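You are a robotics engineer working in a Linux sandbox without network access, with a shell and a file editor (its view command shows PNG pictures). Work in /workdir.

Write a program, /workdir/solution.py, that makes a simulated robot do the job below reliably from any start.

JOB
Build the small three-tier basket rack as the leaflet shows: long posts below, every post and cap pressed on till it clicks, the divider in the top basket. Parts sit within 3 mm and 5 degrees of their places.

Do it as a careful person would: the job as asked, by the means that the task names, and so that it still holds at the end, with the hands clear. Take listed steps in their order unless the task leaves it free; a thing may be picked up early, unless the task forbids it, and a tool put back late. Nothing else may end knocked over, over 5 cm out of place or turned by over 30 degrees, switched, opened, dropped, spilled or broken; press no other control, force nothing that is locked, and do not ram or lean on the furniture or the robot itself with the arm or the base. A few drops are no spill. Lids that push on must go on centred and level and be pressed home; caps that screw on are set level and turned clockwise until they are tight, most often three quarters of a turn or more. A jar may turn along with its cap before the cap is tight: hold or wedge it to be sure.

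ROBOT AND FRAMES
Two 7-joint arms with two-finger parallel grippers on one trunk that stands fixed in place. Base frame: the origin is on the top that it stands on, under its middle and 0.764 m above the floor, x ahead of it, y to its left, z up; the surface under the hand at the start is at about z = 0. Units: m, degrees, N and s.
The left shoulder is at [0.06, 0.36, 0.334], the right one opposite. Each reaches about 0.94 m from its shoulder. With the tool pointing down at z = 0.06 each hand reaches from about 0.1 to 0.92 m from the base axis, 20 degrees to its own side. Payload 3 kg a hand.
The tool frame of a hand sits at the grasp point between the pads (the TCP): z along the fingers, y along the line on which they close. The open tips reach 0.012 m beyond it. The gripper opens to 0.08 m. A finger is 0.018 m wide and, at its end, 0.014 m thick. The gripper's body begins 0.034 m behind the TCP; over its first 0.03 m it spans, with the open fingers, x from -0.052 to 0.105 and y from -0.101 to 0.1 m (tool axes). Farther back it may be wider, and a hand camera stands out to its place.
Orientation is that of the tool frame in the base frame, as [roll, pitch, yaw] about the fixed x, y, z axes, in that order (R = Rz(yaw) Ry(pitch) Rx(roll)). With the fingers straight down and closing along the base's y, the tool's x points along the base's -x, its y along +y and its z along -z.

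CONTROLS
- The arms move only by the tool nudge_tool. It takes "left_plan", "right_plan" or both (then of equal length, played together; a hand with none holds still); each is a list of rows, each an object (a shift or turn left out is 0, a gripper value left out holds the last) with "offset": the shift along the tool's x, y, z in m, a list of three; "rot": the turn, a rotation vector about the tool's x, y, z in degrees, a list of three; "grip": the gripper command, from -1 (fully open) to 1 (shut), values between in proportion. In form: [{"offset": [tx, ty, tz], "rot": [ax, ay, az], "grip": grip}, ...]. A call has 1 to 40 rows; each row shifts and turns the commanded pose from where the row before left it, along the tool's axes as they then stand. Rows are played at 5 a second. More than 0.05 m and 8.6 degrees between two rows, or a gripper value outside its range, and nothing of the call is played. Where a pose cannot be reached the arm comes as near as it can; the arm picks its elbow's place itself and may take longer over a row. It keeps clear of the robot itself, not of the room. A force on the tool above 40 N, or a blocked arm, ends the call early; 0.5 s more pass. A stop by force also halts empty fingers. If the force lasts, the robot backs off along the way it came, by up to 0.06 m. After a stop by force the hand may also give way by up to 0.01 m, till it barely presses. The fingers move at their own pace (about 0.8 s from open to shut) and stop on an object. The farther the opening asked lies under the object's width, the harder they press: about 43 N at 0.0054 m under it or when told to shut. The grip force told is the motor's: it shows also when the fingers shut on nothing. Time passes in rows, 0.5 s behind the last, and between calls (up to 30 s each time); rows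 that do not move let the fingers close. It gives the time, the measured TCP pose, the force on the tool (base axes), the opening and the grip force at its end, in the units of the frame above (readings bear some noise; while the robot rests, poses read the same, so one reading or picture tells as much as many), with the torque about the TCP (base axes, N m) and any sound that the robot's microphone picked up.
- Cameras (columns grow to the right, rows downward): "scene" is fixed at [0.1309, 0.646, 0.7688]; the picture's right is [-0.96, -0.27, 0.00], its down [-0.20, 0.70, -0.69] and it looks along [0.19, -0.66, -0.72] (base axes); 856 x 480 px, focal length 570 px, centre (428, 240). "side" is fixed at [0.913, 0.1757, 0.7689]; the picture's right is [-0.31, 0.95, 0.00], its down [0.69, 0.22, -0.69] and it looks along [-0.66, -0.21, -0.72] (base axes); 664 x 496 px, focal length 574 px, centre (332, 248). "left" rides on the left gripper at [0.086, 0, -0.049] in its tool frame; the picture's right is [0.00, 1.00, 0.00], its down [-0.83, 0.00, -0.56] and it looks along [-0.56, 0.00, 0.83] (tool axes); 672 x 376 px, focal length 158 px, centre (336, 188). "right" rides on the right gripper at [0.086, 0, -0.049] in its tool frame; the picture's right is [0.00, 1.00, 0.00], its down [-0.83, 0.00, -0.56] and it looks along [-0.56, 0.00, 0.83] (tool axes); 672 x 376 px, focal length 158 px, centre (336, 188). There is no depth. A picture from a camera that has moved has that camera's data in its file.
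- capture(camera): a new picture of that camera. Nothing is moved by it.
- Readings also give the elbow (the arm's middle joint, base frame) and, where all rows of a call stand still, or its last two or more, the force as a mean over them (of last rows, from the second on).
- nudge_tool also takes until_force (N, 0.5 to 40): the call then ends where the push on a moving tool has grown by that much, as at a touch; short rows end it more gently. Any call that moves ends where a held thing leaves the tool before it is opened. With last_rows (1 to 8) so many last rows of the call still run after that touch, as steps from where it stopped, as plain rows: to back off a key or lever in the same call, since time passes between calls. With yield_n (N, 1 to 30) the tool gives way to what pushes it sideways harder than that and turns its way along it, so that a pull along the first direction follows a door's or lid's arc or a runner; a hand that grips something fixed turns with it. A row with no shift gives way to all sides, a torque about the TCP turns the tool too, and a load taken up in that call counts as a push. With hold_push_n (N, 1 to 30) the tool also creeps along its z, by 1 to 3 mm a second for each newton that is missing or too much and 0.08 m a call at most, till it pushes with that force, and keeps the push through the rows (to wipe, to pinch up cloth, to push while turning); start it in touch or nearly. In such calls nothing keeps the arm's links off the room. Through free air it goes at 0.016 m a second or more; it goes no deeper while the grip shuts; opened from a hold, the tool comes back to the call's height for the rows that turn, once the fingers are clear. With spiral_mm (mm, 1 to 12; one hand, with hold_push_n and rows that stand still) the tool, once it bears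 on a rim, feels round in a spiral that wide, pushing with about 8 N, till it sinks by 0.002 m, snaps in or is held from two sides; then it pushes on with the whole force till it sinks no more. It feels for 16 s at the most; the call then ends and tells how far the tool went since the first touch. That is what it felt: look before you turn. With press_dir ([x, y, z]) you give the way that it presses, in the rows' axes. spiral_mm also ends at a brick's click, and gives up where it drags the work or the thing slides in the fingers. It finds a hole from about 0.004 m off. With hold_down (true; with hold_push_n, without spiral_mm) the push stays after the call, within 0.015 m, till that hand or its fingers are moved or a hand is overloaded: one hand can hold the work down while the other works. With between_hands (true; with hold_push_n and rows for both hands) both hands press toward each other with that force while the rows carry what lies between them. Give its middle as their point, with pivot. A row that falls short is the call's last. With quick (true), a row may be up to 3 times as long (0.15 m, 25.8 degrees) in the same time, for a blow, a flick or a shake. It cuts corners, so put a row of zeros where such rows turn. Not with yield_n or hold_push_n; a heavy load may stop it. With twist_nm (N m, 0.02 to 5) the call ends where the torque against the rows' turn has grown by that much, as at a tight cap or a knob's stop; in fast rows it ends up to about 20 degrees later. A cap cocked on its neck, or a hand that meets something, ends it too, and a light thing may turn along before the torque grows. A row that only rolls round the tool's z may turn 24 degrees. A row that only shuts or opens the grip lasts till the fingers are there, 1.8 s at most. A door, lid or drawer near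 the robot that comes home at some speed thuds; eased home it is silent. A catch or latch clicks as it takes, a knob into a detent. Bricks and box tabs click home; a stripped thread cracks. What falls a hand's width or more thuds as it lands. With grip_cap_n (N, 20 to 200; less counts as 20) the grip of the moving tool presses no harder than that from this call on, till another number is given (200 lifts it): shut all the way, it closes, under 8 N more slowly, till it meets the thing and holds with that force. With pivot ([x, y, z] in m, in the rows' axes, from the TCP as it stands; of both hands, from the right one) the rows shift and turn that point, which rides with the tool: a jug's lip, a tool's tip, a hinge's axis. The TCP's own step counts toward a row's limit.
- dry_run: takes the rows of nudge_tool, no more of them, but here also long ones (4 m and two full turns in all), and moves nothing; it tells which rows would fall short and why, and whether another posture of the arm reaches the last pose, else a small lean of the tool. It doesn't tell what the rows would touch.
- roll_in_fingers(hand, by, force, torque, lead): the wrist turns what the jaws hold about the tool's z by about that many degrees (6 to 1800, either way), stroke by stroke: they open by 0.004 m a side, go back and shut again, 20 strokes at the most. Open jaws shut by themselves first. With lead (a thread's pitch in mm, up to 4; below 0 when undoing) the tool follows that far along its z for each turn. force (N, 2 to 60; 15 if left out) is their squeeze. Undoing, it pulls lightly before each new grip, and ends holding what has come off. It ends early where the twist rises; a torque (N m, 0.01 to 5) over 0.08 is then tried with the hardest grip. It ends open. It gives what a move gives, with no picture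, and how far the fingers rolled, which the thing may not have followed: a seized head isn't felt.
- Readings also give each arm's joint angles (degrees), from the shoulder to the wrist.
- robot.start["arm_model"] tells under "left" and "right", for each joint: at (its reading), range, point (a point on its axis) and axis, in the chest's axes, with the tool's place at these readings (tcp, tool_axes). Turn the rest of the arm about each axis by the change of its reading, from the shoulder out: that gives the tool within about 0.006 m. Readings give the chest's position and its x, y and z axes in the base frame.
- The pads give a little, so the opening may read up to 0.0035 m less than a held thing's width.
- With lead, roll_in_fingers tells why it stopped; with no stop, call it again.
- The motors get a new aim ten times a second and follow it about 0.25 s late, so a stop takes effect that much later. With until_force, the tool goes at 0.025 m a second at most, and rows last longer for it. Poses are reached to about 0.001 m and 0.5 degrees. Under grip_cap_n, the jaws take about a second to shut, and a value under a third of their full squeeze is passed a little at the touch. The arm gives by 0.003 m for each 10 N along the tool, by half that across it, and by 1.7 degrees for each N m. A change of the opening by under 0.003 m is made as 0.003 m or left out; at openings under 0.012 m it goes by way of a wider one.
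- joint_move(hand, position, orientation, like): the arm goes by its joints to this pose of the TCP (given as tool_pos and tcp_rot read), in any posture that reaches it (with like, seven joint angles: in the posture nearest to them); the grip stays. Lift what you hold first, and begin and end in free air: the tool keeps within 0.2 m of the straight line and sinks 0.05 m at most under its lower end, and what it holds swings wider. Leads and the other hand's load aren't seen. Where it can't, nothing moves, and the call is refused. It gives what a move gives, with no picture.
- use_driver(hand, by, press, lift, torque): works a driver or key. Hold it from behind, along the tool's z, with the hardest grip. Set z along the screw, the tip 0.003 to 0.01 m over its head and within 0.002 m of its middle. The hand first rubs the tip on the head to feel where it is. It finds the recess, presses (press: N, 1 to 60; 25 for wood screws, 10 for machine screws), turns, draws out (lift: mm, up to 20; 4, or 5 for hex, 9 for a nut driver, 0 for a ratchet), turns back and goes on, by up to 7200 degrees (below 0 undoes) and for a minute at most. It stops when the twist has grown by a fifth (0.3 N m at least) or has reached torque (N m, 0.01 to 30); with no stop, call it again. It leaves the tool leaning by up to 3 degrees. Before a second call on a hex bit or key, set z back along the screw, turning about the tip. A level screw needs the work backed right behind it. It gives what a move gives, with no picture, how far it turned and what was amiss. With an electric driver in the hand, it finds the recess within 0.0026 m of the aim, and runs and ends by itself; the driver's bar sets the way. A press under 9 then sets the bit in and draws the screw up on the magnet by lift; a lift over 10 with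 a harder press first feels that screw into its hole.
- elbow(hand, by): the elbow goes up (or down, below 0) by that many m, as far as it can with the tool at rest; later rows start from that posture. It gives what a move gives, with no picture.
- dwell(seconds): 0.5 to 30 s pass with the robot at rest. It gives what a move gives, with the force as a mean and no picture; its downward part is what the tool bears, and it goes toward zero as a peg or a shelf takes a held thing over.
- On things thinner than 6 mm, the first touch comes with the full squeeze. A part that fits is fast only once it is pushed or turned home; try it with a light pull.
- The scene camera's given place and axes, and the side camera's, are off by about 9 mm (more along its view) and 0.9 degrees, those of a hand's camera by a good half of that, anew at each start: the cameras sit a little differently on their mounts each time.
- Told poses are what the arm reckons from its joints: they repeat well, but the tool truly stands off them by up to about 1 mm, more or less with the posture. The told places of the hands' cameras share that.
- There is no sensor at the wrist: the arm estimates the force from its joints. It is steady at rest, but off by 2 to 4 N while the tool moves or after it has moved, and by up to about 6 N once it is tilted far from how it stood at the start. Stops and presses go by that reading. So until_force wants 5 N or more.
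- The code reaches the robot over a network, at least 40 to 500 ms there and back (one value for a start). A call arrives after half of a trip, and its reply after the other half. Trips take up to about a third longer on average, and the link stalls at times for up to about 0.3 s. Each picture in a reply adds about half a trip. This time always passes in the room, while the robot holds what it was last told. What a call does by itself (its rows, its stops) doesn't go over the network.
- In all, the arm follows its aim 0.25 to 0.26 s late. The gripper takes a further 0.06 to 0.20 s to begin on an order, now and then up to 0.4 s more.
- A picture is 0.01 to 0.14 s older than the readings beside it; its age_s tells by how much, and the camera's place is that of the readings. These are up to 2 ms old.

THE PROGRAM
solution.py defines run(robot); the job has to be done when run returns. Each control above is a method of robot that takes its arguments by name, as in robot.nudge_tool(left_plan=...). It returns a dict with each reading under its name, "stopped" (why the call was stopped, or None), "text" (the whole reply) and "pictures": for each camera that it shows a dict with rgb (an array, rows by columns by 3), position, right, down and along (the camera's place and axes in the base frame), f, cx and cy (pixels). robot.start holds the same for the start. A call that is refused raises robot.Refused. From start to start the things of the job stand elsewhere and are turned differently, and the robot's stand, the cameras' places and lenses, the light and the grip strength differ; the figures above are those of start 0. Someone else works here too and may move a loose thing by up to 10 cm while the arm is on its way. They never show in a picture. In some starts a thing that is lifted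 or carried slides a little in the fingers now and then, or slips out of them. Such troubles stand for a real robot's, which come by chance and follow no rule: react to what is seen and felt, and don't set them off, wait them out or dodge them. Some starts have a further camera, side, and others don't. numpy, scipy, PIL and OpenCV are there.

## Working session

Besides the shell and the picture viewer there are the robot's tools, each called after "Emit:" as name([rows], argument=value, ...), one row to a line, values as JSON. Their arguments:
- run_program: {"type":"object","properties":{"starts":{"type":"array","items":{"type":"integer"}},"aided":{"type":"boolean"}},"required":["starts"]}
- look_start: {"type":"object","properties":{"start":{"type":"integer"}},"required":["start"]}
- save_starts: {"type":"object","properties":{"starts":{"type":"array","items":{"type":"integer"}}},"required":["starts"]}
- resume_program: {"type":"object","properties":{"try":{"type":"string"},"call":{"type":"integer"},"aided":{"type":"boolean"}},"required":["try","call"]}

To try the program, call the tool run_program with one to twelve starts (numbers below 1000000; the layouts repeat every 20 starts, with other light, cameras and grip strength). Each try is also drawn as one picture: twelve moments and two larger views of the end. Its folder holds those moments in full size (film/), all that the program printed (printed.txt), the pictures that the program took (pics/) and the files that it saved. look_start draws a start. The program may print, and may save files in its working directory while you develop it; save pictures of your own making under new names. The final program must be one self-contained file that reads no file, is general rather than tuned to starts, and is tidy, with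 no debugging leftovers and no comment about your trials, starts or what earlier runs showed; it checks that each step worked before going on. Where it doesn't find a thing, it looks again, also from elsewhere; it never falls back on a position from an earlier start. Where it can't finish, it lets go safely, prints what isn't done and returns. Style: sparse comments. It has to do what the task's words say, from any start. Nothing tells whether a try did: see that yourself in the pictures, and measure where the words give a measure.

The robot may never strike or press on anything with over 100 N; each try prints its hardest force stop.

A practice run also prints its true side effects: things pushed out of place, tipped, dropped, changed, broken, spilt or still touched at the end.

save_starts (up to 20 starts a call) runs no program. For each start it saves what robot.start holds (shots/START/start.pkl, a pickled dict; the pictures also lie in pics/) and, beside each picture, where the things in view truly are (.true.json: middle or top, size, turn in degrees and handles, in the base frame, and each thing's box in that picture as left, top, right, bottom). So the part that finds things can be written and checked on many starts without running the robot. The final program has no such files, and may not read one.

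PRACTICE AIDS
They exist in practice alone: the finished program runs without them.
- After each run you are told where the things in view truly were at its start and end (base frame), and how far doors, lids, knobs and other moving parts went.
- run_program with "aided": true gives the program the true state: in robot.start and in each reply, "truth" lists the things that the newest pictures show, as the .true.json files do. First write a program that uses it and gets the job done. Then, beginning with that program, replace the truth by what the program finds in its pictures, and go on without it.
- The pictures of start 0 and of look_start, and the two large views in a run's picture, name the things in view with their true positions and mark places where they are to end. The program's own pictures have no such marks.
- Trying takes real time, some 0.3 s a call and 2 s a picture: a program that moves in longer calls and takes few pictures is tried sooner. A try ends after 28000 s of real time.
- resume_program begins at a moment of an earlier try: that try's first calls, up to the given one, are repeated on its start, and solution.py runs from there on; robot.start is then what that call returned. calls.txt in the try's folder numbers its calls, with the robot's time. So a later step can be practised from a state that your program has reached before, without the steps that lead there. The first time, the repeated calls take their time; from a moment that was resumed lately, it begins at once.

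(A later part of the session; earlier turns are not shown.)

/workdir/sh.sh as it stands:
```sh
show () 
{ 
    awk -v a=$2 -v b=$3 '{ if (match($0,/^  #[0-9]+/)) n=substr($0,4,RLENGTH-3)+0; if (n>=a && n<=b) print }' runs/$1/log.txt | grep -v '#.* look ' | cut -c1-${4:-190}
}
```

Emit:
run_program(starts=[84,85,86,87,88,89,90,91,92,93,94,95], aided=true)

```text
start 84: the program ran to its end; ended at 1419 s after 893 calls; force stops 0; side effects: none; picture: runs/026_start84/film.png
truly, at the start (base frame, m): small footed basket middle [0.31, 0.02, 0.041], turned -90.0 degrees; small basket middle [0.436, 0.28, 0.032], turned -95.0 degrees; small basket middle [0.41, -0.225, 0.032], turned -90.0 degrees; basket divider middle [0.45, -0.04, 0.035], turned -90.0 degrees; long post middle [0.26, 0.185, 0.06], turned -90.0 degrees; long post middle [0.26, 0.235, 0.06], turned -90.0 degrees; long post middle [0.26, 0.285, 0.06], turned -90.0 degrees; long post middle [0.26, 0.335, 0.06], turned -90.0 degrees; short post middle [0.26, -0.145, 0.05], turned -90.0 degrees; short post middle [0.26, -0.195, 0.05], turned -90.0 degrees; short post middle [0.26, -0.245, 0.05], turned -90.0 degrees; short post middle [0.26, -0.295, 0.05], turned -90.0 degrees; post cap middle [0.405, 0.005, 0.02], turned -78.0 degrees; post cap middle [0.51, 0.0, 0.02], turned -149.0 degrees; post cap middle [0.497, 0.141, 0.02], turned -22.0 degrees; post cap middle [0.43, 0.041, 0.02], turned 108.0 degrees
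truly, at the end (base frame, m): small footed basket middle [0.313, 0.024, 0.041], turned -90.0 degrees; small basket middle [0.313, 0.024, 0.127], turned 90.0 degrees; small basket middle [0.313, 0.024, 0.198], turned 89.0 degrees; basket divider middle [0.314, 0.024, 0.204], turned -90.0 degrees; long post middle [0.367, -0.064, 0.111], turned -100.0 degrees; long post middle [0.369, 0.11, 0.111], turned -25.0 degrees; long post middle [0.259, 0.111, 0.111], turned -167.0 degrees; long post middle [0.257, -0.063, 0.111], turned -162.0 degrees; short post middle [0.257, -0.063, 0.192], turned -61.0 degrees; short post middle [0.367, -0.064, 0.192], turned 139.0 degrees; short post middle [0.369, 0.11, 0.192], turned -75.0 degrees; short post middle [0.259, 0.111, 0.192], turned -25.0 degrees; post cap middle [0.259, 0.111, 0.232], turned -178.0 degrees; post cap middle [0.369, 0.11, 0.232], turned 0.0 degrees; post cap middle [0.257, -0.063, 0.232], turned -42.0 degrees; post cap middle [0.367, -0.064, 0.232], turned -168.0 degrees
Looking again: right arm: stopped in row 4 (right hand): the held thing left the tool; the commanded pose is now the measured one.
The rack is built.
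cpu 107 calls 893

start 85: the program ran to its end; ended at 1345 s after 992 calls; force stops 0; side effects: none; picture: runs/026_start85/film.png
truly, at the start (base frame, m): small footed basket middle [0.31, 0.02, 0.041], turned -90.0 degrees; small basket middle [0.419, 0.281, 0.032], turned 95.0 degrees; small basket middle [0.41, -0.225, 0.032], turned -90.0 degrees; basket divider middle [0.45, -0.04, 0.035], turned -90.0 degrees; long post middle [0.26, 0.185, 0.06], turned -90.0 degrees; long post middle [0.26, 0.235, 0.06], turned -90.0 degrees; long post middle [0.26, 0.285, 0.06], turned -90.0 degrees; long post middle [0.26, 0.335, 0.06], turned -90.0 degrees; short post middle [0.26, -0.145, 0.05], turned -90.0 degrees; short post middle [0.26, -0.195, 0.05], turned -90.0 degrees; short post middle [0.26, -0.245, 0.05], turned -90.0 degrees; short post middle [0.26, -0.295, 0.05], turned -90.0 degrees; post cap middle [0.311, 0.235, 0.02], turned 39.0 degrees; post cap middle [0.441, -0.067, 0.02], turned 63.0 degrees; post cap middle [0.471, 0.021, 0.02], turned 8.0 degrees; post cap middle [0.425, 0.016, 0.02], turned 135.0 degrees
truly, at the end (base frame, m): small footed basket middle [0.312, 0.02, 0.041], turned -89.0 degrees; small basket middle [0.312, 0.02, 0.127], turned 91.0 degrees; small basket middle [0.312, 0.02, 0.198], turned 91.0 degrees; basket divider middle [0.312, 0.02, 0.204], turned 91.0 degrees; long post middle [0.369, -0.066, 0.111], turned -98.0 degrees; long post middle [0.365, 0.108, 0.111], turned -16.0 degrees; long post middle [0.255, 0.106, 0.111], turned 161.0 degrees; long post middle [0.259, -0.067, 0.111], turned -172.0 degrees; short post middle [0.255, 0.106, 0.192], turned -48.0 degrees; short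 post middle [0.369, -0.066, 0.192], turned -150.0 degrees; short post middle [0.365, 0.109, 0.192], turned -79.0 degrees; short post middle [0.259, -0.067, 0.192], turned 31.0 degrees; post cap middle [0.255, 0.106, 0.232], turned -10.0 degrees; post cap middle [0.365, 0.109, 0.232], turned 84.0 degrees; post cap middle [0.369, -0.066, 0.232], turned -21.0 degrees; post cap middle [0.259, -0.067, 0.232], turned 17.0 degrees
Looking again: the short post does not go on.
Looking again: right arm: the held thing left the tool.
The rack is built.
cpu 153 calls 991

start 86: the program ran to its end; ended at 2022 s after 1239 calls; force stops 1, the hardest at 40 N; side effects: none; picture: runs/026_start86/film.png
truly, at the start (base frame, m): small footed basket middle [0.31, 0.02, 0.041], turned -90.0 degrees; small basket middle [0.41, 0.265, 0.032], turned -90.0 degrees; small basket middle [0.41, -0.225, 0.032], turned -90.0 degrees; basket divider middle [0.45, -0.04, 0.035], turned -90.0 degrees; long post middle [0.26, 0.185, 0.06], turned -90.0 degrees; long post middle [0.26, 0.235, 0.06], turned -90.0 degrees; long post middle [0.26, 0.285, 0.06], turned -90.0 degrees; long post middle [0.26, 0.335, 0.06], turned -90.0 degrees; short post middle [0.26, -0.145, 0.05], turned -90.0 degrees; short post middle [0.26, -0.195, 0.05], turned -90.0 degrees; short post middle [0.26, -0.245, 0.05], turned -90.0 degrees; short post middle [0.26, -0.295, 0.05], turned -90.0 degrees; post cap middle [0.407, 0.025, 0.02], turned 58.0 degrees; post cap middle [0.476, -0.073, 0.02], turned -106.0 degrees; post cap middle [0.513, 0.177, 0.02], turned -164.0 degrees; post cap middle [0.494, 0.03, 0.02], turned 109.0 degrees
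truly, at the end (base frame, m): small footed basket middle [0.288, 0.058, 0.041], turned -89.0 degrees; small basket middle [0.288, 0.058, 0.127], turned 91.0 degrees; small basket middle [0.288, 0.059, 0.198], turned 91.0 degrees; basket divider middle [0.484, -0.082, 0.011], turned -50.0 degrees; long post middle [0.344, -0.028, 0.111], turned -107.0 degrees; long post middle [0.342, 0.146, 0.111], turned -24.0 degrees; long post middle [0.232, 0.145, 0.111], turned 155.0 degrees; long post middle [0.234, -0.029, 0.111], turned -168.0 degrees; short post middle [0.342, 0.146, 0.192], turned 31.0 degrees; short post middle [0.344, -0.028, 0.192], turned -150.0 degrees; short post middle [0.232, 0.145, 0.192], turned -131.0 degrees; short post middle [0.234, -0.029, 0.192], turned 0.0 degrees; post cap middle [0.344, -0.028, 0.232], turned 110.0 degrees; post cap middle [0.232, 0.145, 0.232], turned 177.0 degrees; post cap middle [0.234, -0.029, 0.232], turned -33.0 degrees; post cap middle [0.342, 0.146, 0.232], turned 40.0 degrees
Looking again: the short post has swung in the fingers.
Looking again: the short post has swung in the fingers.
Looking again: the short post has swung in the fingers.
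Looking again: right arm: the held thing left the tool.
Looking again: the right hand met something.
Looking again: the fingers met something at the divider.
Looking again: the fingers met something at the divider.
Looking again: the right hand met something.
Looking again: the right hand met something.
Looking again: the right hand met something.
Looking again: the right hand met something.
Looking again: the right hand met something.
Looking again: the right hand met something.
Not done: divider (1).
cpu 163 calls 1238

start 87: the program ran to its end; ended at 1643 s after 949 calls; force stops 0; side effects: none; picture: runs/026_start87/film.png
truly, at the start (base frame, m): small footed basket middle [0.306, -0.061, 0.041], turned -90.0 degrees; small basket middle [0.404, 0.184, 0.032], turned -90.0 degrees; small basket middle [0.408, -0.305, 0.032], turned -90.0 degrees; basket divider middle [0.446, -0.12, 0.035], turned -90.0 degrees; long post middle [0.254, 0.103, 0.06], turned -90.0 degrees; long post middle [0.254, 0.153, 0.06], turned -90.0 degrees; long post middle [0.253, 0.203, 0.06], turned -90.0 degrees; long post middle [0.253, 0.253, 0.06], turned -90.0 degrees; short post middle [0.257, -0.227, 0.05], turned -90.0 degrees; short post middle [0.258, -0.277, 0.05], turned -90.0 degrees; short post middle [0.258, -0.327, 0.05], turned -90.0 degrees; short post middle [0.258, -0.377, 0.05], turned -90.0 degrees; post cap middle [0.433, 0.023, 0.02], turned 144.0 degrees; post cap middle [0.296, -0.232, 0.02], turned 119.0 degrees; post cap middle [0.401, -0.078, 0.02], turned 133.0 degrees; post cap middle [0.45, -0.147, 0.02], turned -135.0 degrees
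truly, at the end (base frame, m): small footed basket middle [0.308, -0.061, 0.041], turned -92.0 degrees; small basket middle [0.308, -0.061, 0.127], turned 88.0 degrees; small basket middle [0.308, -0.061, 0.198], turned 88.0 degrees; basket divider middle [0.309, -0.061, 0.204], turned 88.0 degrees; long post middle [0.366, 0.024, 0.111], turned -29.0 degrees; long post middle [0.256, 0.028, 0.111], turned 161.0 degrees; long post middle [0.361, -0.15, 0.111], turned -106.0 degrees; long post middle [0.251, -0.146, 0.111], turned -169.0 degrees; short post middle [0.251, -0.146, 0.192], turned 109.0 degrees; short post middle [0.366, 0.024, 0.192], turned -61.0 degrees; short post middle [0.361, -0.15, 0.192], turned -141.0 degrees; short post middle [0.256, 0.028, 0.192], turned 9.0 degrees; post cap middle [0.251, -0.146, 0.232], turned -26.0 degrees; post cap middle [0.366, 0.024, 0.232], turned 135.0 degrees; post cap middle [0.361, -0.15, 0.232], turned 142.0 degrees; post cap middle [0.256, 0.028, 0.232], turned 150.0 degrees
Looking again: the cap is no longer where it was.
The rack is built.
cpu 207 calls 948

start 88: the program ran to its end; ended at 1735 s after 1179 calls; force stops 0; side effects: none; picture: runs/026_start88/film.png
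truly, at the start (base frame, m): small footed basket middle [0.31, 0.02, 0.041], turned -90.0 degrees; small basket middle [0.41, 0.265, 0.032], turned -90.0 degrees; small basket middle [0.41, -0.225, 0.032], turned -90.0 degrees; basket divider middle [0.45, -0.04, 0.035], turned -90.0 degrees; long post middle [0.26, 0.185, 0.06], turned -90.0 degrees; long post middle [0.26, 0.235, 0.06], turned -90.0 degrees; long post middle [0.26, 0.285, 0.06], turned -90.0 degrees; long post middle [0.26, 0.335, 0.06], turned -90.0 degrees; short post middle [0.26, -0.145, 0.05], turned -90.0 degrees; short post middle [0.26, -0.195, 0.05], turned -90.0 degrees; short post middle [0.26, -0.245, 0.05], turned -90.0 degrees; short post middle [0.26, -0.295, 0.05], turned -90.0 degrees; post cap middle [0.421, 0.01, 0.02], turned -173.0 degrees; post cap middle [0.413, -0.086, 0.02], turned 104.0 degrees; post cap middle [0.472, 0.047, 0.02], turned 26.0 degrees; post cap middle [0.489, -0.092, 0.02], turned 108.0 degrees
truly, at the end (base frame, m): small footed basket middle [0.312, 0.021, 0.041], turned -89.0 degrees; small basket middle [0.312, 0.021, 0.127], turned -89.0 degrees; small basket middle [0.312, 0.021, 0.198], turned 91.0 degrees; basket divider middle [0.312, 0.046, 0.204], turned 93.0 degrees; long post middle [0.369, -0.065, 0.111], turned -98.0 degrees; long post middle [0.365, 0.109, 0.111], turned -18.0 degrees; long post middle [0.255, 0.107, 0.111], turned 161.0 degrees; long post middle [0.259, -0.067, 0.111], turned -171.0 degrees; short post middle [0.255, 0.107, 0.192], turned -48.0 degrees; short post middle [0.369, -0.065, 0.192], turned -150.0 degrees; short post middle [0.365, 0.109, 0.192], turned -78.0 degrees; short post middle [0.259, -0.067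, 0.192], turned 31.0 degrees; post cap middle [0.365, 0.109, 0.232], turned 48.0 degrees; post cap middle [0.259, -0.067, 0.232], turned 5.0 degrees; post cap middle [0.369, -0.065, 0.232], turned -12.0 degrees; post cap middle [0.255, 0.107, 0.232], turned -60.0 degrees
Looking again: the short post does not go on.
Looking again: right arm: the held thing left the tool.
Looking again: the hands cannot meet.
Looking again: the hands cannot meet.
Looking again: the hands cannot meet.
Looking again: the hands cannot meet.
Looking again: the hands cannot meet.
Looking again: the hands cannot meet.
Looking again: the hands cannot meet.
Looking again: the hands cannot meet.
Looking again: the hands cannot meet.
Not done: divider (1).
cpu 208 calls 1178

start 89: the program ran to its end; ended at 1155 s after 807 calls; force stops 0; side effects: none; picture: runs/026_start89/film.png
truly, at the start (base frame, m): small footed basket middle [0.31, 0.02, 0.041], turned -90.0 degrees; small basket middle [0.41, 0.265, 0.032], turned -90.0 degrees; small basket middle [0.422, -0.245, 0.032], turned 12.0 degrees; basket divider middle [0.45, -0.04, 0.035], turned -90.0 degrees; long post middle [0.26, 0.185, 0.06], turned -90.0 degrees; long post middle [0.26, 0.235, 0.06], turned -90.0 degrees; long post middle [0.26, 0.285, 0.06], turned -90.0 degrees; long post middle [0.26, 0.335, 0.06], turned -90.0 degrees; short post middle [0.26, -0.145, 0.05], turned -90.0 degrees; short post middle [0.26, -0.195, 0.05], turned -90.0 degrees; short post middle [0.26, -0.245, 0.05], turned -90.0 degrees; short post middle [0.26, -0.295, 0.05], turned -90.0 degrees; post cap middle [0.439, -0.079, 0.02], turned -120.0 degrees; post cap middle [0.333, -0.106, 0.02], turned 122.0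 degrees; post cap middle [0.449, 0.103, 0.02], turned 158.0 degrees; post cap middle [0.3, 0.179, 0.02], turned 54.0 degrees
truly, at the end (base frame, m): small footed basket middle [0.31, 0.017, 0.041], turned -91.0 degrees; small basket middle [0.31, 0.017, 0.127], turned -91.0 degrees; small basket middle [0.31, 0.017, 0.198], turned 89.0 degrees; basket divider middle [0.31, 0.017, 0.204], turned -91.0 degrees; long post middle [0.364, -0.071, 0.111], turned -97.0 degrees; long post middle [0.366, 0.103, 0.111], turned -21.0 degrees; long post middle [0.256, 0.105, 0.111], turned 164.0 degrees; long post middle [0.254, -0.069, 0.111], turned -171.0 degrees; short post middle [0.256, 0.105, 0.192], turned 10.0 degrees; short post middle [0.366, 0.103, 0.192], turned -141.0 degrees; short post middle [0.364, -0.071, 0.192], turned -140.0 degrees; short post middle [0.254, -0.069, 0.192], turned 29.0 degrees; post cap middle [0.366, 0.103, 0.232], turned -170.0 degrees; post cap middle [0.256, 0.105, 0.232], turned 31.0 degrees; post cap middle [0.364, -0.071, 0.232], turned 77.0 degrees; post cap middle [0.254, -0.069, 0.232], turned -46.0 degrees
Looking again: right arm: the held thing left the tool.
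The rack is built.
cpu 132 calls 806

start 90: the program ran to its end; ended at 2101 s after 1254 calls; force stops 0; side effects: rack short3 on the floor; picture: runs/026_start90/film.png
truly, at the start (base frame, m): small footed basket middle [0.31, 0.02, 0.041], turned -90.0 degrees; small basket middle [0.41, 0.265, 0.032], turned -90.0 degrees; small basket middle [0.406, -0.21, 0.032], turned 81.0 degrees; basket divider middle [0.45, -0.04, 0.035], turned -90.0 degrees; long post middle [0.26, 0.185, 0.06], turned -90.0 degrees; long post middle [0.26, 0.235, 0.06], turned -90.0 degrees; long post middle [0.26, 0.285, 0.06], turned -90.0 degrees; long post middle [0.26, 0.335, 0.06], turned -90.0 degrees; short post middle [0.26, -0.145, 0.05], turned -90.0 degrees; short post middle [0.26, -0.195, 0.05], turned -90.0 degrees; short post middle [0.26, -0.245, 0.05], turned -90.0 degrees; short post middle [0.26, -0.295, 0.05], turned -90.0 degrees; post cap middle [0.316, 0.186, 0.02], turned 22.0 degrees; post cap middle [0.43, 0.027, 0.02], turned -103.0 degrees; post cap middle [0.509, 0.216, 0.02], turned -29.0 degrees; post cap middle [0.472, 0.101, 0.02], turned -141.0 degrees
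truly, at the end (base frame, m): small footed basket middle [0.31, 0.019, 0.041], turned -90.0 degrees; small basket middle [0.311, 0.019, 0.127], turned 90.0 degrees; small basket middle [0.406, -0.21, 0.032], turned 81.0 degrees; basket divider middle [0.45, -0.04, 0.035], turned -90.0 degrees; long post middle [0.366, -0.068, 0.111], turned -107.0 degrees; long post middle [0.365, 0.106, 0.111], turned -44.0 degrees; long post middle [0.255, 0.105, 0.111], turned 153.0 degrees; long post middle [0.256, -0.069, 0.111], turned -169.0 degrees; short post middle [0.256, -0.069, 0.192], turned -61.0 degrees; short post middle [0.365, 0.106, 0.192], turned -44.0 degrees; short post middle [0.366, -0.068, 0.192], turned 167.0 degrees; short post middle [-0.145, -0.658, -0.756], turned -179.0 degrees; post cap middle [0.321, 0.299, 0.02], turned -97.0 degrees; post cap middle [0.442, 0.281, 0.02], turned -23.0 degrees; post cap middle [0.509, 0.216, 0.02], turned -29.0 degrees; post cap middle [0.461, 0.239, 0.02], turned -91.0 degrees
Looking again: the long post has swung in the fingers.
Looking again: the short post has swung in the fingers.
Looking again: the short post has swung in the fingers.
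Looking again: left arm: stopped in row 6 (left hand): the held thing left the tool; the commanded pose is now the measured one.
Looking again: no short post is within reach.
Looking again: no short post is within reach.
Looking again: no short post is within reach.
Looking again: no short post is within reach.
Looking again: no short post is within reach.
  if not self.play(self.between(self.aim, goal) + [goal], **options):
           ~~~~~~~~~^^^^^^^^^^^^^^^^^^^^^^^^^^^^^^^^^^^^^^^^^^^^^^^^^^
  File "solution.py", line 857, in play
    reply = self.link.call('nudge_tool', **{f'{self.name}_plan': rows}, **options)
  File "solution.py", line 2245, in _dropping
    return _call1(self, control, **k)
  File "solution.py", line 2148, in call
    if r['time'] > _S.get('limit', 2000): raise RuntimeError('development time limit')
                                          ^^^^^^^^^^^^^^^^^^^^^^^^^^^^^^^^^^^^^^^^^^^^
RuntimeError: development time limit

cpu 312 calls 1253

start 91: the program ran to its end; ended at 2102 s after 1184 calls; force stops 0; side effects: none; picture: runs/026_start91/film.png
truly, at the start (base frame, m): small footed basket middle [0.312, 0.027, 0.041], turned -90.0 degrees; small basket middle [0.419, 0.304, 0.032], turned 2.0 degrees; small basket middle [0.411, -0.218, 0.032], turned -90.0 degrees; basket divider middle [0.452, -0.033, 0.035], turned -90.0 degrees; long post middle [0.262, 0.193, 0.06], turned -90.0 degrees; long post middle [0.263, 0.243, 0.06], turned -90.0 degrees; long post middle [0.263, 0.293, 0.06], turned -90.0 degrees; long post middle [0.263, 0.343, 0.06], turned -90.0 degrees; short post middle [0.261, -0.137, 0.05], turned -90.0 degrees; short post middle [0.261, -0.187, 0.05], turned -90.0 degrees; short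 post middle [0.261, -0.237, 0.05], turned -90.0 degrees; short post middle [0.261, -0.287, 0.05], turned -90.0 degrees; post cap middle [0.307, -0.114, 0.02], turned -85.0 degrees; post cap middle [0.412, 0.041, 0.02], turned -104.0 degrees; post cap middle [0.46, -0.071, 0.02], turned -137.0 degrees; post cap middle [0.476, 0.094, 0.02], turned 136.0 degrees
truly, at the end (base frame, m): small footed basket middle [0.333, 0.033, 0.041], turned -90.0 degrees; small basket middle [0.333, 0.033, 0.127], turned 90.0 degrees; small basket middle [0.333, 0.034, 0.198], turned -90.0 degrees; basket divider middle [0.335, 0.007, 0.204], turned -154.0 degrees; long post middle [0.388, -0.054, 0.111], turned -99.0 degrees; long post middle [0.388, 0.12, 0.111], turned -28.0 degrees; long post middle [0.278, 0.12, 0.111], turned 160.0 degrees; long post middle [0.278, -0.054, 0.111], turned -175.0 degrees; short post middle [0.278, 0.12, 0.192], turned 10.0 degrees; short post middle [0.388, -0.054, 0.192], turned 140.0 degrees; short post middle [0.388, 0.12, 0.192], turned -80.0 degrees; short post middle [0.278, -0.054, 0.192], turned 30.0 degrees; post cap middle [0.278, 0.12, 0.232], turned -134.0 degrees; post cap middle [0.278, -0.054, 0.232], turned -84.0 degrees; post cap middle [0.388, -0.054, 0.232], turned 83.0 degrees; post cap middle [0.388, 0.12, 0.232], turned 115.0 degrees
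Looking again: the basket is no longer where it was.
Looking again: left arm: the held thing left the tool.
Looking again: the fingers did not shut on the divider as they should.
Looking again: the fingers did not shut on the divider as they should.
Looking again: the hands cannot meet.
Looking again: the hands cannot meet.
Looking again: the hands cannot meet.
Looking again: the hands cannot meet.
Looking again: the hands cannot meet.
Looking again: the hands cannot meet.
Looking again: the hands cannot meet.
  if not self.play(self.between(self.aim, goal) + [goal], **options):
           ~~~~~~~~~^^^^^^^^^^^^^^^^^^^^^^^^^^^^^^^^^^^^^^^^^^^^^^^^^^
  File "solution.py", line 857, in play
    reply = self.link.call('nudge_tool', **{f'{self.name}_plan': rows}, **options)
  File "solution.py", line 2245, in _dropping
    return _call1(self, control, **k)
  File "solution.py", line 2148, in call
    if r['time'] > _S.get('limit', 2000): raise RuntimeError('development time limit')
                                          ^^^^^^^^^^^^^^^^^^^^^^^^^^^^^^^^^^^^^^^^^^^^
RuntimeError: development time limit

cpu 184 calls 1183

start 92: the program ran to its end; ended at 2103 s after 1125 calls; force stops 0; side effects: none; picture: runs/026_start92/film.png
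truly, at the start (base frame, m): small footed basket middle [0.31, 0.02, 0.041], turned -90.0 degrees; small basket middle [0.4, 0.309, 0.032], turned 176.0 degrees; small basket middle [0.415, -0.237, 0.032], turned 83.0 degrees; basket divider middle [0.45, -0.04, 0.035], turned -90.0 degrees; long post middle [0.26, 0.185, 0.06], turned -90.0 degrees; long post middle [0.26, 0.235, 0.06], turned -90.0 degrees; long post middle [0.26, 0.285, 0.06], turned -90.0 degrees; long post middle [0.26, 0.335, 0.06], turned -90.0 degrees; short post middle [0.26, -0.145, 0.05], turned -90.0 degrees; short post middle [0.26, -0.195, 0.05], turned -90.0 degrees; short post middle [0.26, -0.245, 0.05], turned -90.0 degrees; short post middle [0.26, -0.295, 0.05], turned -90.0 degrees; post cap middle [0.381, 0.177, 0.02], turned -21.0 degrees; post cap middle [0.332, 0.205, 0.02], turned 40.0 degrees; post cap middle [0.514, 0.185, 0.02], turned -83.0 degrees; post cap middle [0.488, -0.088, 0.02], turned 153.0 degrees
truly, at the end (base frame, m): small footed basket middle [0.311, 0.021, 0.041], turned -90.0 degrees; small basket middle [0.311, 0.022, 0.127], turned -90.0 degrees; small basket middle [0.311, 0.021, 0.198], turned -89.0 degrees; basket divider middle [0.451, 0.0, 0.011], turned 144.0 degrees; long post middle [0.367, -0.065, 0.111], turned -102.0 degrees; long post middle [0.365, 0.109, 0.111], turned -15.0 degrees; long post middle [0.256, 0.108, 0.111], turned 164.0 degrees; long post middle [0.257, -0.066, 0.111], turned -163.0 degrees; short post middle [0.256, 0.108, 0.192], turned 11.0 degrees; short post middle [0.365, 0.109, 0.192], turned -139.0 degrees; short post middle [0.367, -0.065, 0.192], turned -160.0 degrees; short post middle [0.257, -0.066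, 0.192], turned 30.0 degrees; post cap middle [0.365, 0.109, 0.232], turned 29.0 degrees; post cap middle [0.257, -0.066, 0.232], turned 29.0 degrees; post cap middle [0.256, 0.108, 0.232], turned 57.0 degrees; post cap middle [0.367, -0.065, 0.232], turned -26.0 degrees
Looking again: left arm: the held thing left the tool.
Looking again: no divider is within reach.
Looking again: no divider is within reach.
Looking again: no divider is within reach.
  if not self.play(self.between(self.aim, goal) + [goal], **options):
           ~~~~~~~~~^^^^^^^^^^^^^^^^^^^^^^^^^^^^^^^^^^^^^^^^^^^^^^^^^^
  File "solution.py", line 857, in play
    reply = self.link.call('nudge_tool', **{f'{self.name}_plan': rows}, **options)
  File "solution.py", line 2245, in _dropping
    return _call1(self, control, **k)
  File "solution.py", line 2148, in call
    if r['time'] > _S.get('limit', 2000): raise RuntimeError('development time limit')
                                          ^^^^^^^^^^^^^^^^^^^^^^^^^^^^^^^^^^^^^^^^^^^^
RuntimeError: development time limit

cpu 177 calls 1124

start 93: the program ran to its end; ended at 2100 s after 1328 calls; force stops 0; side effects: none; picture: runs/026_start93/film.png
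truly, at the start (base frame, m): small footed basket middle [0.312, -0.069, 0.041], turned -89.0 degrees; small basket middle [0.409, 0.178, 0.032], turned -89.0 degrees; small basket middle [0.415, -0.312, 0.032], turned -89.0 degrees; basket divider middle [0.453, -0.127, 0.035], turned -89.0 degrees; long post middle [0.26, 0.096, 0.06], turned -89.0 degrees; long post middle [0.259, 0.146, 0.06], turned -89.0 degrees; long post middle [0.259, 0.196, 0.06], turned -89.0 degrees; long post middle [0.258, 0.246, 0.06], turned -89.0 degrees; short post middle [0.264, -0.234, 0.05], turned -89.0 degrees; short post middle [0.265, -0.284, 0.05], turned -89.0 degrees; short post middle [0.265, -0.334, 0.05], turned -89.0 degrees; short post middle [0.266, -0.384, 0.05], turned -89.0 degrees; post cap middle [0.408, -0.06, 0.02], turned 78.0 degrees; post cap middle [0.499, 0.053, 0.02], turned -68.0 degrees; post cap middle [0.511, -0.27, 0.02], turned 68.0 degrees; post cap middle [0.309, -0.252, 0.02], turned 75.0 degrees
truly, at the end (base frame, m): small footed basket middle [0.311, -0.068, 0.041], turned -89.0 degrees; small basket middle [0.311, -0.068, 0.127], turned 91.0 degrees; small basket middle [0.311, -0.068, 0.198], turned -89.0 degrees; basket divider middle [0.445, -0.075, 0.011], turned 146.0 degrees; long post middle [0.364, 0.02, 0.111], turned -30.0 degrees; long post middle [0.254, 0.018, 0.111], turned 163.0 degrees; long post middle [0.368, -0.154, 0.111], turned -114.0 degrees; long post middle [0.258, -0.156, 0.111], turned 174.0 degrees; short post middle [0.258, -0.156, 0.192], turned 132.0 degrees; short post middle [0.364, 0.02, 0.192], turned -68.0 degrees; short post middle [0.368, -0.154, 0.192], turned -148.0 degrees; short post middle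 [0.254, 0.018, 0.192], turned 1.0 degrees; post cap middle [0.364, 0.02, 0.232], turned -161.0 degrees; post cap middle [0.258, -0.156, 0.232], turned 122.0 degrees; post cap middle [0.254, 0.018, 0.232], turned -51.0 degrees; post cap middle [0.368, -0.154, 0.232], turned 43.0 degrees
Looking again: left arm: the held thing left the tool.
Looking again: no divider is within reach.
Looking again: no divider is within reach.
Looking again: no divider is within reach.
Looking again: no divider is within reach.
Looking again: no divider is within reach.
  if not self.play(self.between(self.aim, goal) + [goal], **options):
           ~~~~~~~~~^^^^^^^^^^^^^^^^^^^^^^^^^^^^^^^^^^^^^^^^^^^^^^^^^^
  File "solution.py", line 857, in play
    reply = self.link.call('nudge_tool', **{f'{self.name}_plan': rows}, **options)
  File "solution.py", line 2245, in _dropping
    return _call1(self, control, **k)
  File "solution.py", line 2148, in call
    if r['time'] > _S.get('limit', 2000): raise RuntimeError('development time limit')
                                          ^^^^^^^^^^^^^^^^^^^^^^^^^^^^^^^^^^^^^^^^^^^^
RuntimeError: development time limit

cpu 235 calls 1326

start 94: the program ran to its end; ended at 1518 s after 1005 calls; force stops 0; side effects: none; picture: runs/026_start94/film.png
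truly, at the start (base frame, m): small footed basket middle [0.308, 0.026, 0.041], turned -90.0 degrees; small basket middle [0.407, 0.271, 0.032], turned -90.0 degrees; small basket middle [0.408, -0.219, 0.032], turned -90.0 degrees; basket divider middle [0.448, -0.034, 0.035], turned -90.0 degrees; long post middle [0.257, 0.191, 0.06], turned -90.0 degrees; long post middle [0.257, 0.241, 0.06], turned -90.0 degrees; long post middle [0.257, 0.291, 0.06], turned -90.0 degrees; long post middle [0.257, 0.341, 0.06], turned -90.0 degrees; short post middle [0.258, -0.139, 0.05], turned -90.0 degrees; short post middle [0.258, -0.189, 0.05], turned -90.0 degrees; short post middle [0.258, -0.239, 0.05], turned -90.0 degrees; short post middle [0.258, -0.289, 0.05], turned -90.0 degrees; post cap middle [0.43, -0.088, 0.02], turned -113.0 degrees; post cap middle [0.503, -0.109, 0.02], turned -153.0 degrees; post cap middle [0.509, -0.146, 0.02], turned -6.0 degrees; post cap middle [0.484, 0.006, 0.02], turned -24.0 degrees
truly, at the end (base frame, m): small footed basket middle [0.273, -0.003, 0.041], turned -88.0 degrees; small basket middle [0.273, -0.003, 0.127], turned 91.0 degrees; small basket middle [0.272, -0.003, 0.198], turned 92.0 degrees; basket divider middle [0.273, -0.003, 0.204], turned -89.0 degrees; long post middle [0.33, -0.088, 0.111], turned -97.0 degrees; long post middle [0.325, 0.086, 0.111], turned -19.0 degrees; long post middle [0.215, 0.083, 0.111], turned 160.0 degrees; long post middle [0.22, -0.091, 0.111], turned -173.0 degrees; short post middle [0.215, 0.082, 0.192], turned -48.0 degrees; short post middle [0.33, -0.088, 0.192], turned -149.0 degrees; short post middle [0.325, 0.086, 0.192], turned -78.0 degrees; short post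 middle [0.22, -0.091, 0.192], turned 31.0 degrees; post cap middle [0.33, -0.088, 0.232], turned 176.0 degrees; post cap middle [0.22, -0.091, 0.232], turned 149.0 degrees; post cap middle [0.215, 0.082, 0.232], turned -135.0 degrees; post cap middle [0.325, 0.086, 0.232], turned -133.0 degrees
Looking again: the cap is no longer where it was.
Looking again: the short post has swung in the fingers.
Looking again: left arm: stopped in row 6 (left hand): the held thing left the tool; the commanded pose is now the measured one.
The rack is built.
cpu 152 calls 1004

start 95: the program ran to its end; ended at 1374 s after 941 calls; force stops 0; side effects: none; picture: runs/026_start95/film.png
truly, at the start (base frame, m): small footed basket middle [0.303, 0.021, 0.041], turned -90.0 degrees; small basket middle [0.405, 0.307, 0.032], turned 111.0 degrees; small basket middle [0.445, -0.243, 0.032], turned 71.0 degrees; basket divider middle [0.443, -0.04, 0.035], turned -90.0 degrees; long post middle [0.255, 0.187, 0.06], turned -90.0 degrees; long post middle [0.255, 0.237, 0.06], turned -90.0 degrees; long post middle [0.255, 0.287, 0.06], turned -90.0 degrees; long post middle [0.256, 0.337, 0.06], turned -90.0 degrees; short post middle [0.252, -0.143, 0.05], turned -90.0 degrees; short post middle [0.252, -0.193, 0.05], turned -90.0 degrees; short post middle [0.251, -0.243, 0.05], turned -90.0 degrees; short post middle [0.251, -0.293, 0.05], turned -90.0 degrees; post cap middle [0.473, 0.121, 0.02], turned 0.0 degrees; post cap middle [0.473, -0.007, 0.02], turned 143.0 degrees; post cap middle [0.421, 0.162, 0.02], turned -162.0 degrees; post cap middle [0.41, 0.065, 0.02], turned 27.0 degrees
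truly, at the end (base frame, m): small footed basket middle [0.301, 0.024, 0.041], turned -90.0 degrees; small basket middle [0.301, 0.025, 0.127], turned 90.0 degrees; small basket middle [0.301, 0.025, 0.198], turned 90.0 degrees; basket divider middle [0.301, 0.06, 0.197], turned 52.0 degrees; long post middle [0.356, -0.063, 0.111], turned -104.0 degrees; long post middle [0.356, 0.112, 0.111], turned -20.0 degrees; long post middle [0.246, 0.111, 0.111], turned 158.0 degrees; long post middle [0.246, -0.063, 0.111], turned -171.0 degrees; short post middle [0.246, 0.111, 0.192], turned -1.0 degrees; short post middle [0.356, -0.063, 0.192], turned -151.0 degrees; short post middle [0.356, 0.111, 0.192], turned -72.0 degrees; short post middle [0.246, -0.063, 0.192], turned 40.0 degrees; post cap middle [0.246, -0.063, 0.232], turned 80.0 degrees; post cap middle [0.356, 0.111, 0.232], turned 143.0 degrees; post cap middle [0.246, 0.112, 0.232], turned 108.0 degrees; post cap middle [0.356, -0.063, 0.232], turned -153.0 degrees
Looking again: left arm: the held thing left the tool.
Looking again: no divider is within reach.
Looking again: no divider is within reach.
Looking again: no divider is within reach.
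Looking again: no divider is within reach.
Looking again: no divider is within reach.
Looking again: no divider is within reach.
Looking again: no divider is within reach.
Looking again: no divider is within reach.
Looking again: no divider is within reach.
Not done: divider (1).
cpu 135 calls 940
```

```bash
cd /workdir; for s in 84 85 86 87 88 89 90 91 92 93 94 95; do python3 lg.py 026 $s | grep -E "^==|TROUBLE|INJECT|hand_over|roll|shift" | cut -c1-200 | awk '!s[substr($0,index($0," "))]++' | head -14; done
```

```text
== 026_start84
#219 TROUBLE in mount: right arm: stopped in row 4 (right hand): the held thing left the tool; the commanded pose is now the measured one upd missing []  lies [('long post', [259, 285, 61], 0)] 
== 026_start85
#691 TROUBLE in mount: the short post does not go on s[2.0, -0.2, -2.5, 0.2, 1.7, 0.1] s[-1.6, 0.1, 2.6, -0.1, -1.3, -0.1] s[-1.6, -0.1, 0.7, 0.2, 0.1, 0.1]  lies [('short post', [311, 109, 250], 29)]
#933 take divider R c4.2  INJECT divider 
#944 TROUBLE in mount: right arm: the held thing left the tool  adopt divider apart 17.1 [ -0.  -16.3   0.8   0.3   0.4] upd missing []  lies [('divider', [312, 4, 204], 0)] 
== 026_start86
#491 TROUBLE in mount: the short post has swung in the fingers s[-8.5, 0.8, -0.8, -0.4, -8.6, 0.0] s s s[7.7, -0.3, 1.1, -0.4, 8.0, 0.0] 
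#516 TROUBLE in mount: the short post has swung in the fingers s[-7.1, 0.5, -1.0, -0.2, -7.5, 0.0] s s put_down s 
#622 TROUBLE in mount: the short post has swung in the fingers s s[10.1, -0.2, 0.7, -0.4, 9.6, 0.1] s[-10.7, -0.3, -0.8, 0.9, -10.3, -0.1] s s s *snap ok 
#855 shift basket [311.1  19.4 197.8] right cost 1.2 yaw 90 pitch 
#939 take divider R c3.2  INJECT divider *thud 
#950 TROUBLE in mount: right arm: the held thing left the tool upd missing ['divider'] upd missing []  lies [('divider', [482, -84, 12], 90)] 
#1052 TROUBLE in take: the right hand met something  lies [('divider', [482, -84, 12], 90)] 
#1077 TROUBLE in take: the fingers met something at the divider  lies [('divider', [482, -84, 12], 90)] 
#1102 TROUBLE in take: the fingers met something at the divider  lies [('divider', [483, -83, 12], 90)] 
#1124 TROUBLE in take: the right hand met something  lies [('divider', [483, -83, 12], 90)] 
#1145 TROUBLE in take: the right hand met something  lies [('divider', [484, -83, 12], 90)] 
#1166 TROUBLE in take: the right hand met something  lies [('divider', [484, -82, 12], 90)] 
#1230 TROUBLE in take: the right hand met something
== 026_start87
#159 TROUBLE in take: the cap is no longer where it was upd missing []  lies [('cap', [418, -60, 21], 0)] 
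== 026_start88
#707 TROUBLE in mount: the short post does not go on s s[5.3, -0.3, -4.1, 0.3, 1.0, 0.2] s[-4.7, -0.2, 4.6, 0.1, -0.7, 0.0]  lies [('short post', [307, 112, 248], 30)] s s s *snap ok 
#930 take divider R c4.3  INJECT divider 
#944 TROUBLE in mount: right arm: the held thing left the tool upd missing ['divider']  adopt divider apart 61.1 [ -0.5   1.5  28.9  -0.3 132.1] upd missing []  lies [('divider', [312, 48, 204], 95)] 
#1050 hand_over  
#1050 TROUBLE in hand_over: the hands cannot meet s[1.3, -1.9, -0.1, 0.7, -0.9, 0.0] s[-2.3, 0.6, 0.9, -0.0, -0.6, 0.0] s  lies [('divider', [312, 25, 254], 91)] 
#1062 TROUBLE in hand_over: the hands cannot meet s[1.6, -2.2, -0.3, 0.7, -0.6, 0.0] s[-2.7, 0.8, 1.0, -0.3, -1.1, 0.0] s  lies [('divider', [312, 25, 255], 91)] 
#1073 TROUBLE in hand_over: the hands cannot meet s[1.6, -2.1, -0.4, 0.7, -0.4, 0.0] s[-2.4, 0.8, 1.2, -0.1, -1.3, -0.0] s  lies [('divider', [312, 24, 254], 91)] 
#1087 TROUBLE in hand_over: the hands cannot meet s[1.3, -1.9, -0.3, 0.6, -0.3, 0.0] s[-2.4, 0.8, 0.9, -0.2, -1.1, 0.0] s  lies [('divider', [311, 24, 254], 90)] 
#1098 TROUBLE in hand_over: the hands cannot meet s[2.2, -1.0, -0.9, 0.5, 0.7, 0.0] s[-2.3, 0.9, 1.1, -0.2, -1.1, -0.0] s  lies [('divider', [311, 25, 253], 91)] 
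#1109 TROUBLE in hand_over: the hands cannot meet s s[-1.6, 0.7, 0.8, 0.0, -1.0, -0.0] s  lies [('divider', [311, 26, 254], 90)] 
#1122 TROUBLE in hand_over: the hands cannot meet s[1.7, -0.6, -0.7, 0.2, 1.1, 0.0] s[-2.1, 0.9, 0.8, -0.1, -1.1, -0.0] s  lies [('divider', [312, 26, 254], 90)] 
#1137 TROUBLE in hand_over: the hands cannot meet s s[-2.0, 0.8, 0.7, -0.2, -1.1, 0.0] s  lies [('divider', [312, 26, 254], 90)] 
#1150 TROUBLE in hand_over: the hands cannot meet put_down s  adopt divider apart 58.5 [   0.1   -0.9   29.4    3.7 -133. ] upd missing []  lies [('divider', [311, 46, 204], 95)]
== 026_start89
#775 take divider R c4.0  INJECT divider 
#788 TROUBLE in mount: right arm: the held thing left the tool  adopt divider apart 1.3 [-1.1  0.1  0.6  0.2  0.1] upd missing []
== 026_start90
#178 TROUBLE in mount: the long post has swung in the fingers s[-15.1, 0.1, -0.3, 0.4, -11.4, -0.0] s s upd missing ['cap'] s s s ok 
#446 TROUBLE in mount: the short post has swung in the fingers s[-9.0, 1.0, -0.6, -0.7, -8.7, 0.1] s s upd missing ['cap'] s[-10.4, -1.4, -3.8, 0.6, -13.3, 0.1] 
#467 TROUBLE in mount: the short post has swung in the fingers s[10.9, 1.5, 4.3, -0.9, 14.3, -0.1] s[11.0, -0.4, 0.3, -0.2, 10.4, 0.0] s[-10.8, 0.1, -0.7, 0.6, -10.4, -0.1] upd missing ['cap'] put_dow
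#663 TROUBLE in mount: left arm: stopped in row 6 (left hand): the held thing left the tool; the commanded pose is now the measured one *thud, thud upd missing ['short post'] upd missing ['short post'
== 026_start91
#601 TROUBLE in take: the basket is no longer where it was upd missing []  lies [('basket', [361, -196, 32], 0)] 
#824 take divider L c4.2  INJECT divider 
#836 TROUBLE in mount: left arm: the held thing left the tool upd missing ['divider']  adopt divider apart 67.2 [  8.   -2.6  17.8  93.1 -19.3] upd missing []  lies [('divider', [319, -3, 193], 95)] 
#936 TROUBLE in take: the fingers did not shut on the divider as they should  lies [('divider', [323, 0, 193], 95)] 
#964 TROUBLE in take: the fingers did not shut on the divider as they should  lies [('divider', [327, 4, 193], 95)] 
#985 hand_over  
#985 TROUBLE in hand_over: the hands cannot meet s[-2.3, 0.4, -4.5, -0.1, 6.3, 0.0] s[1.4, -0.9, 1.3, 0.2, -10.7, -0.0] s[-0.8, 0.6, -3.8, 0.0, -2.0, -0.0]  lies [('divider', [328, 19, 252], 90)] 
#1003 TROUBLE in hand_over: the hands cannot meet s[-0.3, 0.5, 2.3, -0.2, 12.9, 0.0] s[1.5, -0.6, 1.0, 0.1, -10.7, -0.0] s[-1.1, 0.1, -3.5, 0.1, -2.7, 0.0]  lies [('divider', [327, 18, 253], 90)] 
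#1017 TROUBLE in hand_over: the hands cannot meet s[-0.5, 0.4, 2.8, -0.2, 13.1, 0.0] s[1.4, -0.5, 0.7, 0.1, -9.5, -0.0] s[-0.2, 0.1, -3.1, 0.1, -4.1, -0.0]  lies [('divider', [327, 18, 252], 90)] 
#1031 TROUBLE in hand_over: the hands cannot meet s[-0.3, 0.1, 3.1, -0.1, 6.2, 0.0] s s[-0.5, 0.1, -3.0, 0.1, -4.4, -0.0]  lies [('divider', [326, 18, 252], 90)] 
#1049 TROUBLE in hand_over: the hands cannot meet s[0.0, 0.1, 3.1, -0.1, 6.2, 0.0] s s[-0.0, 0.6, -3.5, 0.0, -3.5, -0.0]  lies [('divider', [326, 18, 252], 90)] 
#1067 TROUBLE in hand_over: the hands cannot meet s[-0.4, -0.0, 3.0, -0.1, 6.2, 0.0] s[1.0, -0.4, 0.8, 0.1, -3.3, 0.0] s[-1.2, 0.2, -3.6, 0.0, -3.1, -0.0]  lies [('divider', [325, 18, 251], 90)] 
#1082 TROUBLE in hand_over: the hands cannot meet put_down s[0.2, 0.7, 1.3, -0.3, 13.7, -0.0] upd missing ['divider'] 
== 026_start92
#779 take divider L c4.4  INJECT divider *thud 
#792 TROUBLE in mount: left arm: the held thing left the tool upd missing ['divider'] upd missing []  lies [('divider', [451, 0, 11], 90)] upd missing ['divider'] upd missing ['divider'] upd missing [
== 026_start93
#785 take divider L c4.0  INJECT divider *thud 
#796 TROUBLE in mount: left arm: the held thing left the tool upd missing ['divider'] upd missing []  lies [('divider', [446, -74, 12], 90)] upd missing ['divider'] upd missing ['divider'] upd missing
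== 026_start94
#402 TROUBLE in take: the cap is no longer where it was upd missing []  lies [('cap', [396, 67, 20], 0)] 
#583 TROUBLE in mount: the short post has swung in the fingers s[3.5, -0.3, -4.4, -0.2, 0.3, -0.1] s s[-4.5, -0.0, 3.2, -0.1, -2.0, -0.1]  lies [('short post', [306, 112, 249], 30), ('cap', [397, 67, 
#685 TROUBLE in mount: left arm: stopped in row 6 (left hand): the held thing left the tool; the commanded pose is now the measured one upd missing []  lies [('cap', [396, 67, 20], 0), ('cap', [398, 1
#702 shift basket [306.5  26.  198.4] left cost 0.1 yaw -88 pitch  lies [('cap', [397, 67, 21], 0), ('cap', [399, 119, 19], 90)] 
== 026_start95
#746 take divider L c4.0  INJECT divider *thud 
#758 TROUBLE in mount: left arm: the held thing left the tool  adopt divider apart 73.5 [  5.8   9.9  24.2 -97.9  -3.3] upd missing []  lies [('divider', [300, 60, 198], 98)]  adopt divider apart 73.5
```

```bash
cd /workdir; . ./sh.sh; python3 lg.py 026 90 | cut -c1-260 | head -40; show 026_start90 640 666 170
```

```text
== 026_start90
upd missing ['cap'] 
#100 take cap L c1.6 put_down s 
#130 take long post R c2.1 s[0.5, -0.2, 3.4, 0.0, 0.5, 0.0] s ok 
#162 take long post R c2.2 s s[15.0, 0.4, 0.2, -0.5, 11.1, 0.1] 
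#178 TROUBLE in mount: the long post has swung in the fingers s[-15.1, 0.1, -0.3, 0.4, -11.4, -0.0] s s upd missing ['cap'] s s s ok 
#206 take long post R c2.7 s[-0.2, 0.1, 2.5, 0.2, -0.2, -0.0] s s ok 
#229 take long post R c3.3 s s s ok 
#256 press_pair *snap *snap 
#288 press_pair *snap *snap 
#313 take basket R c2.8 s s s  adopt basket apart 1.0 [ 0.1 -0.1 -0.5 -0.2 -0.2] ok 
#358 take cap R c1.1 put_down s 
#380 take cap R c1.5 put_down s 
#402 take cap L c1.6 put_down s 
#431 take short post L c2.3 s[8.7, -0.7, 2.2, 0.2, 8.8, -0.0] 
#446 TROUBLE in mount: the short post has swung in the fingers s[-9.0, 1.0, -0.6, -0.7, -8.7, 0.1] s s upd missing ['cap'] s[-10.4, -1.4, -3.8, 0.6, -13.3, 0.1] 
#467 TROUBLE in mount: the short post has swung in the fingers s[10.9, 1.5, 4.3, -0.9, 14.3, -0.1] s[11.0, -0.4, 0.3, -0.2, 10.4, 0.0] s[-10.8, 0.1, -0.7, 0.6, -10.4, -0.1] upd missing ['cap'] put_down s upd missing ['cap'] upd missing []  lies [('cap', [509, 
#566 take short post L c3.3 s s *snap ok 
#616 take short post L c2.7 s s s *snap ok 
#651 take short post L c2.8 *thud [#663 stopped in row 6 (left hand): the held thing left the tool; the commanded pose is now the ] 
#663 TROUBLE in mount: left arm: stopped in row 6 (left hand): the held thing left the tool; the commanded pose is now the measured one *thud, thud upd missing ['short post'] upd missing ['short post']  lies [('cap', [509, 217, 21], 0)] 
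#766 take short post L c3.3 s s s *snap ok upd missing ['short post'] upd missing ['short post']  lies [('cap', [508, 217, 22], 0)] upd missing ['short post'] upd missing ['short post']  lies [('cap', [509, 217, 22], 0)] upd missing ['short post'] upd missing 
Traceback (most recent call last): 
RuntimeError: development time limit
end ['  #1252 t2098 ']
  #640 t1037 l1 [366.6 105.7 220. ] F[-0.5  0.9  1. ] w14.8   
  #641 t1040 l14 [366.8 105.9 211.4] F[1.  1.3 2.7] w14.8 u6  
  sight hold change [ 0.5 -0.1 -0.   0.1  0.5 -0. ]
  rack [309.4  18.2  60.3] 89.7 lean 0.4 share 0.72 views 1
  #643 t1043 l6 [367.6 105.4 207.4] F[0.4 0.8 2.8] w14.8 u5  stopped in row 6 (left hand): the force on the tool changed by as much as was asked; the commanded pose now l
  #644 t1043 l1 [366.7 105.8 207.4] F[2.1 1.4 6.3] w14.8   
  #645 t1044 l1 [367.9 105.2 207.2] F[1.  3.  8.1] w14.8   
  #646 t1045 l1 [367.6 105.3 207.1] F[ 1.3  2.1 10. ] w14.8   
  #647 t1046 l1 [368.3 105.5 207. ] F[ 0.3  2.1 12.9] w14.8   
  #648 t1047 l1 [367.8 104.9 206. ] F[ 1.   4.1 16.7] w14.8   heard: snap
let_go 
  #649 t1047 l1 [366.6 105.4 206.4] F[1.4 1.2 4.7] w14.8   
  #650 t1048 l1 [366.7 105.4 205.2] F[1.6 0.7 2.7] w31.9   
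  #651 t1050 l6 [366.5 105.9 268. ] F[ 1.3  0.8 -0.6] w31.9   
  rack [310.3  17.6  59.8] 89.7 lean 0.1 share 0.62 views 1
  mounted short post clicked True rack [310.3  17.6  59.8] 89.7
  planned in 1 s
take short post [ 259.3 -295.2   51.4] left cost 2.8 yaw -130 pitch -0 lean 0 open 32
  #653 t1054 l9 [ 293.9 -161.3  247.9] F[-0.5  0.4  1. ] w31.9  [ 41  10  26 119  -6  52 -44] 
  #654 t1055 ljoint_move [ 293.8 -161.4  248.1] F[-1.2  1.1  1.2] w31.9  [ 46  10  21 120  -4  51 -45] 
  #655 t1057 l5 [ 260.2 -294.6  236.7] F[1.7 1.3 1.5] w31.9   
  #656 t1058 l5 [ 260.2 -294.8  118. ] F[0.3 2.  2.3] w31.9   
  #658 t1059 l1 [ 260.7 -295.2  110.6] F[0.4 0.9 2.3] w31.9   
  #659 t1062 l12 [ 259.8 -295.2   63.7] F[0.8 1.1 2.5] w31.9 u9  
  #660 t1063 l1 [ 259.8 -295.2   63.7] F[0.5 0.3 2.1] w14.8   
  #661 t1065 l3 [ 260.1 -294.7   93.4] F[ 2.5  0.2 -3.1] w14.8   
mount 
  #662 t1066 l4 [ 260.1 -295.4  178.1] F[-0.4  2.2  0.1] w14.8   
  #663 t1068 l9 [ 258.3 -217.8  219.1] F[1.2 0.2 1.5] w0.0  [ 55  19  17 112  -7  50 -13] heard: thud | stopped in row 6 (left hand): the held thing left the tool; the co
TROUBLE in mount: left arm: stopped in row 6 (left hand): the held thing left the tool; the commanded pose is now the measured one
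back_off 
  #664 t1069 l4 [ 257.8 -218.1  259.7] F[0.1 0.9 1.9] w0.0   
survey 
  #665 t1072 l9 [ 288.7 -217.8  216.1] F[-0.1  0.4  1.9] w80.0  [ 60  20   9 110  -4  51  46] heard: thud, thud
  #666 t1073 ljoint_move [ 288.9 -217.6  216.2] F[-0.3  0.3  0.9] w80.0  [ 51  21  19 110  -8  51  48] 
```

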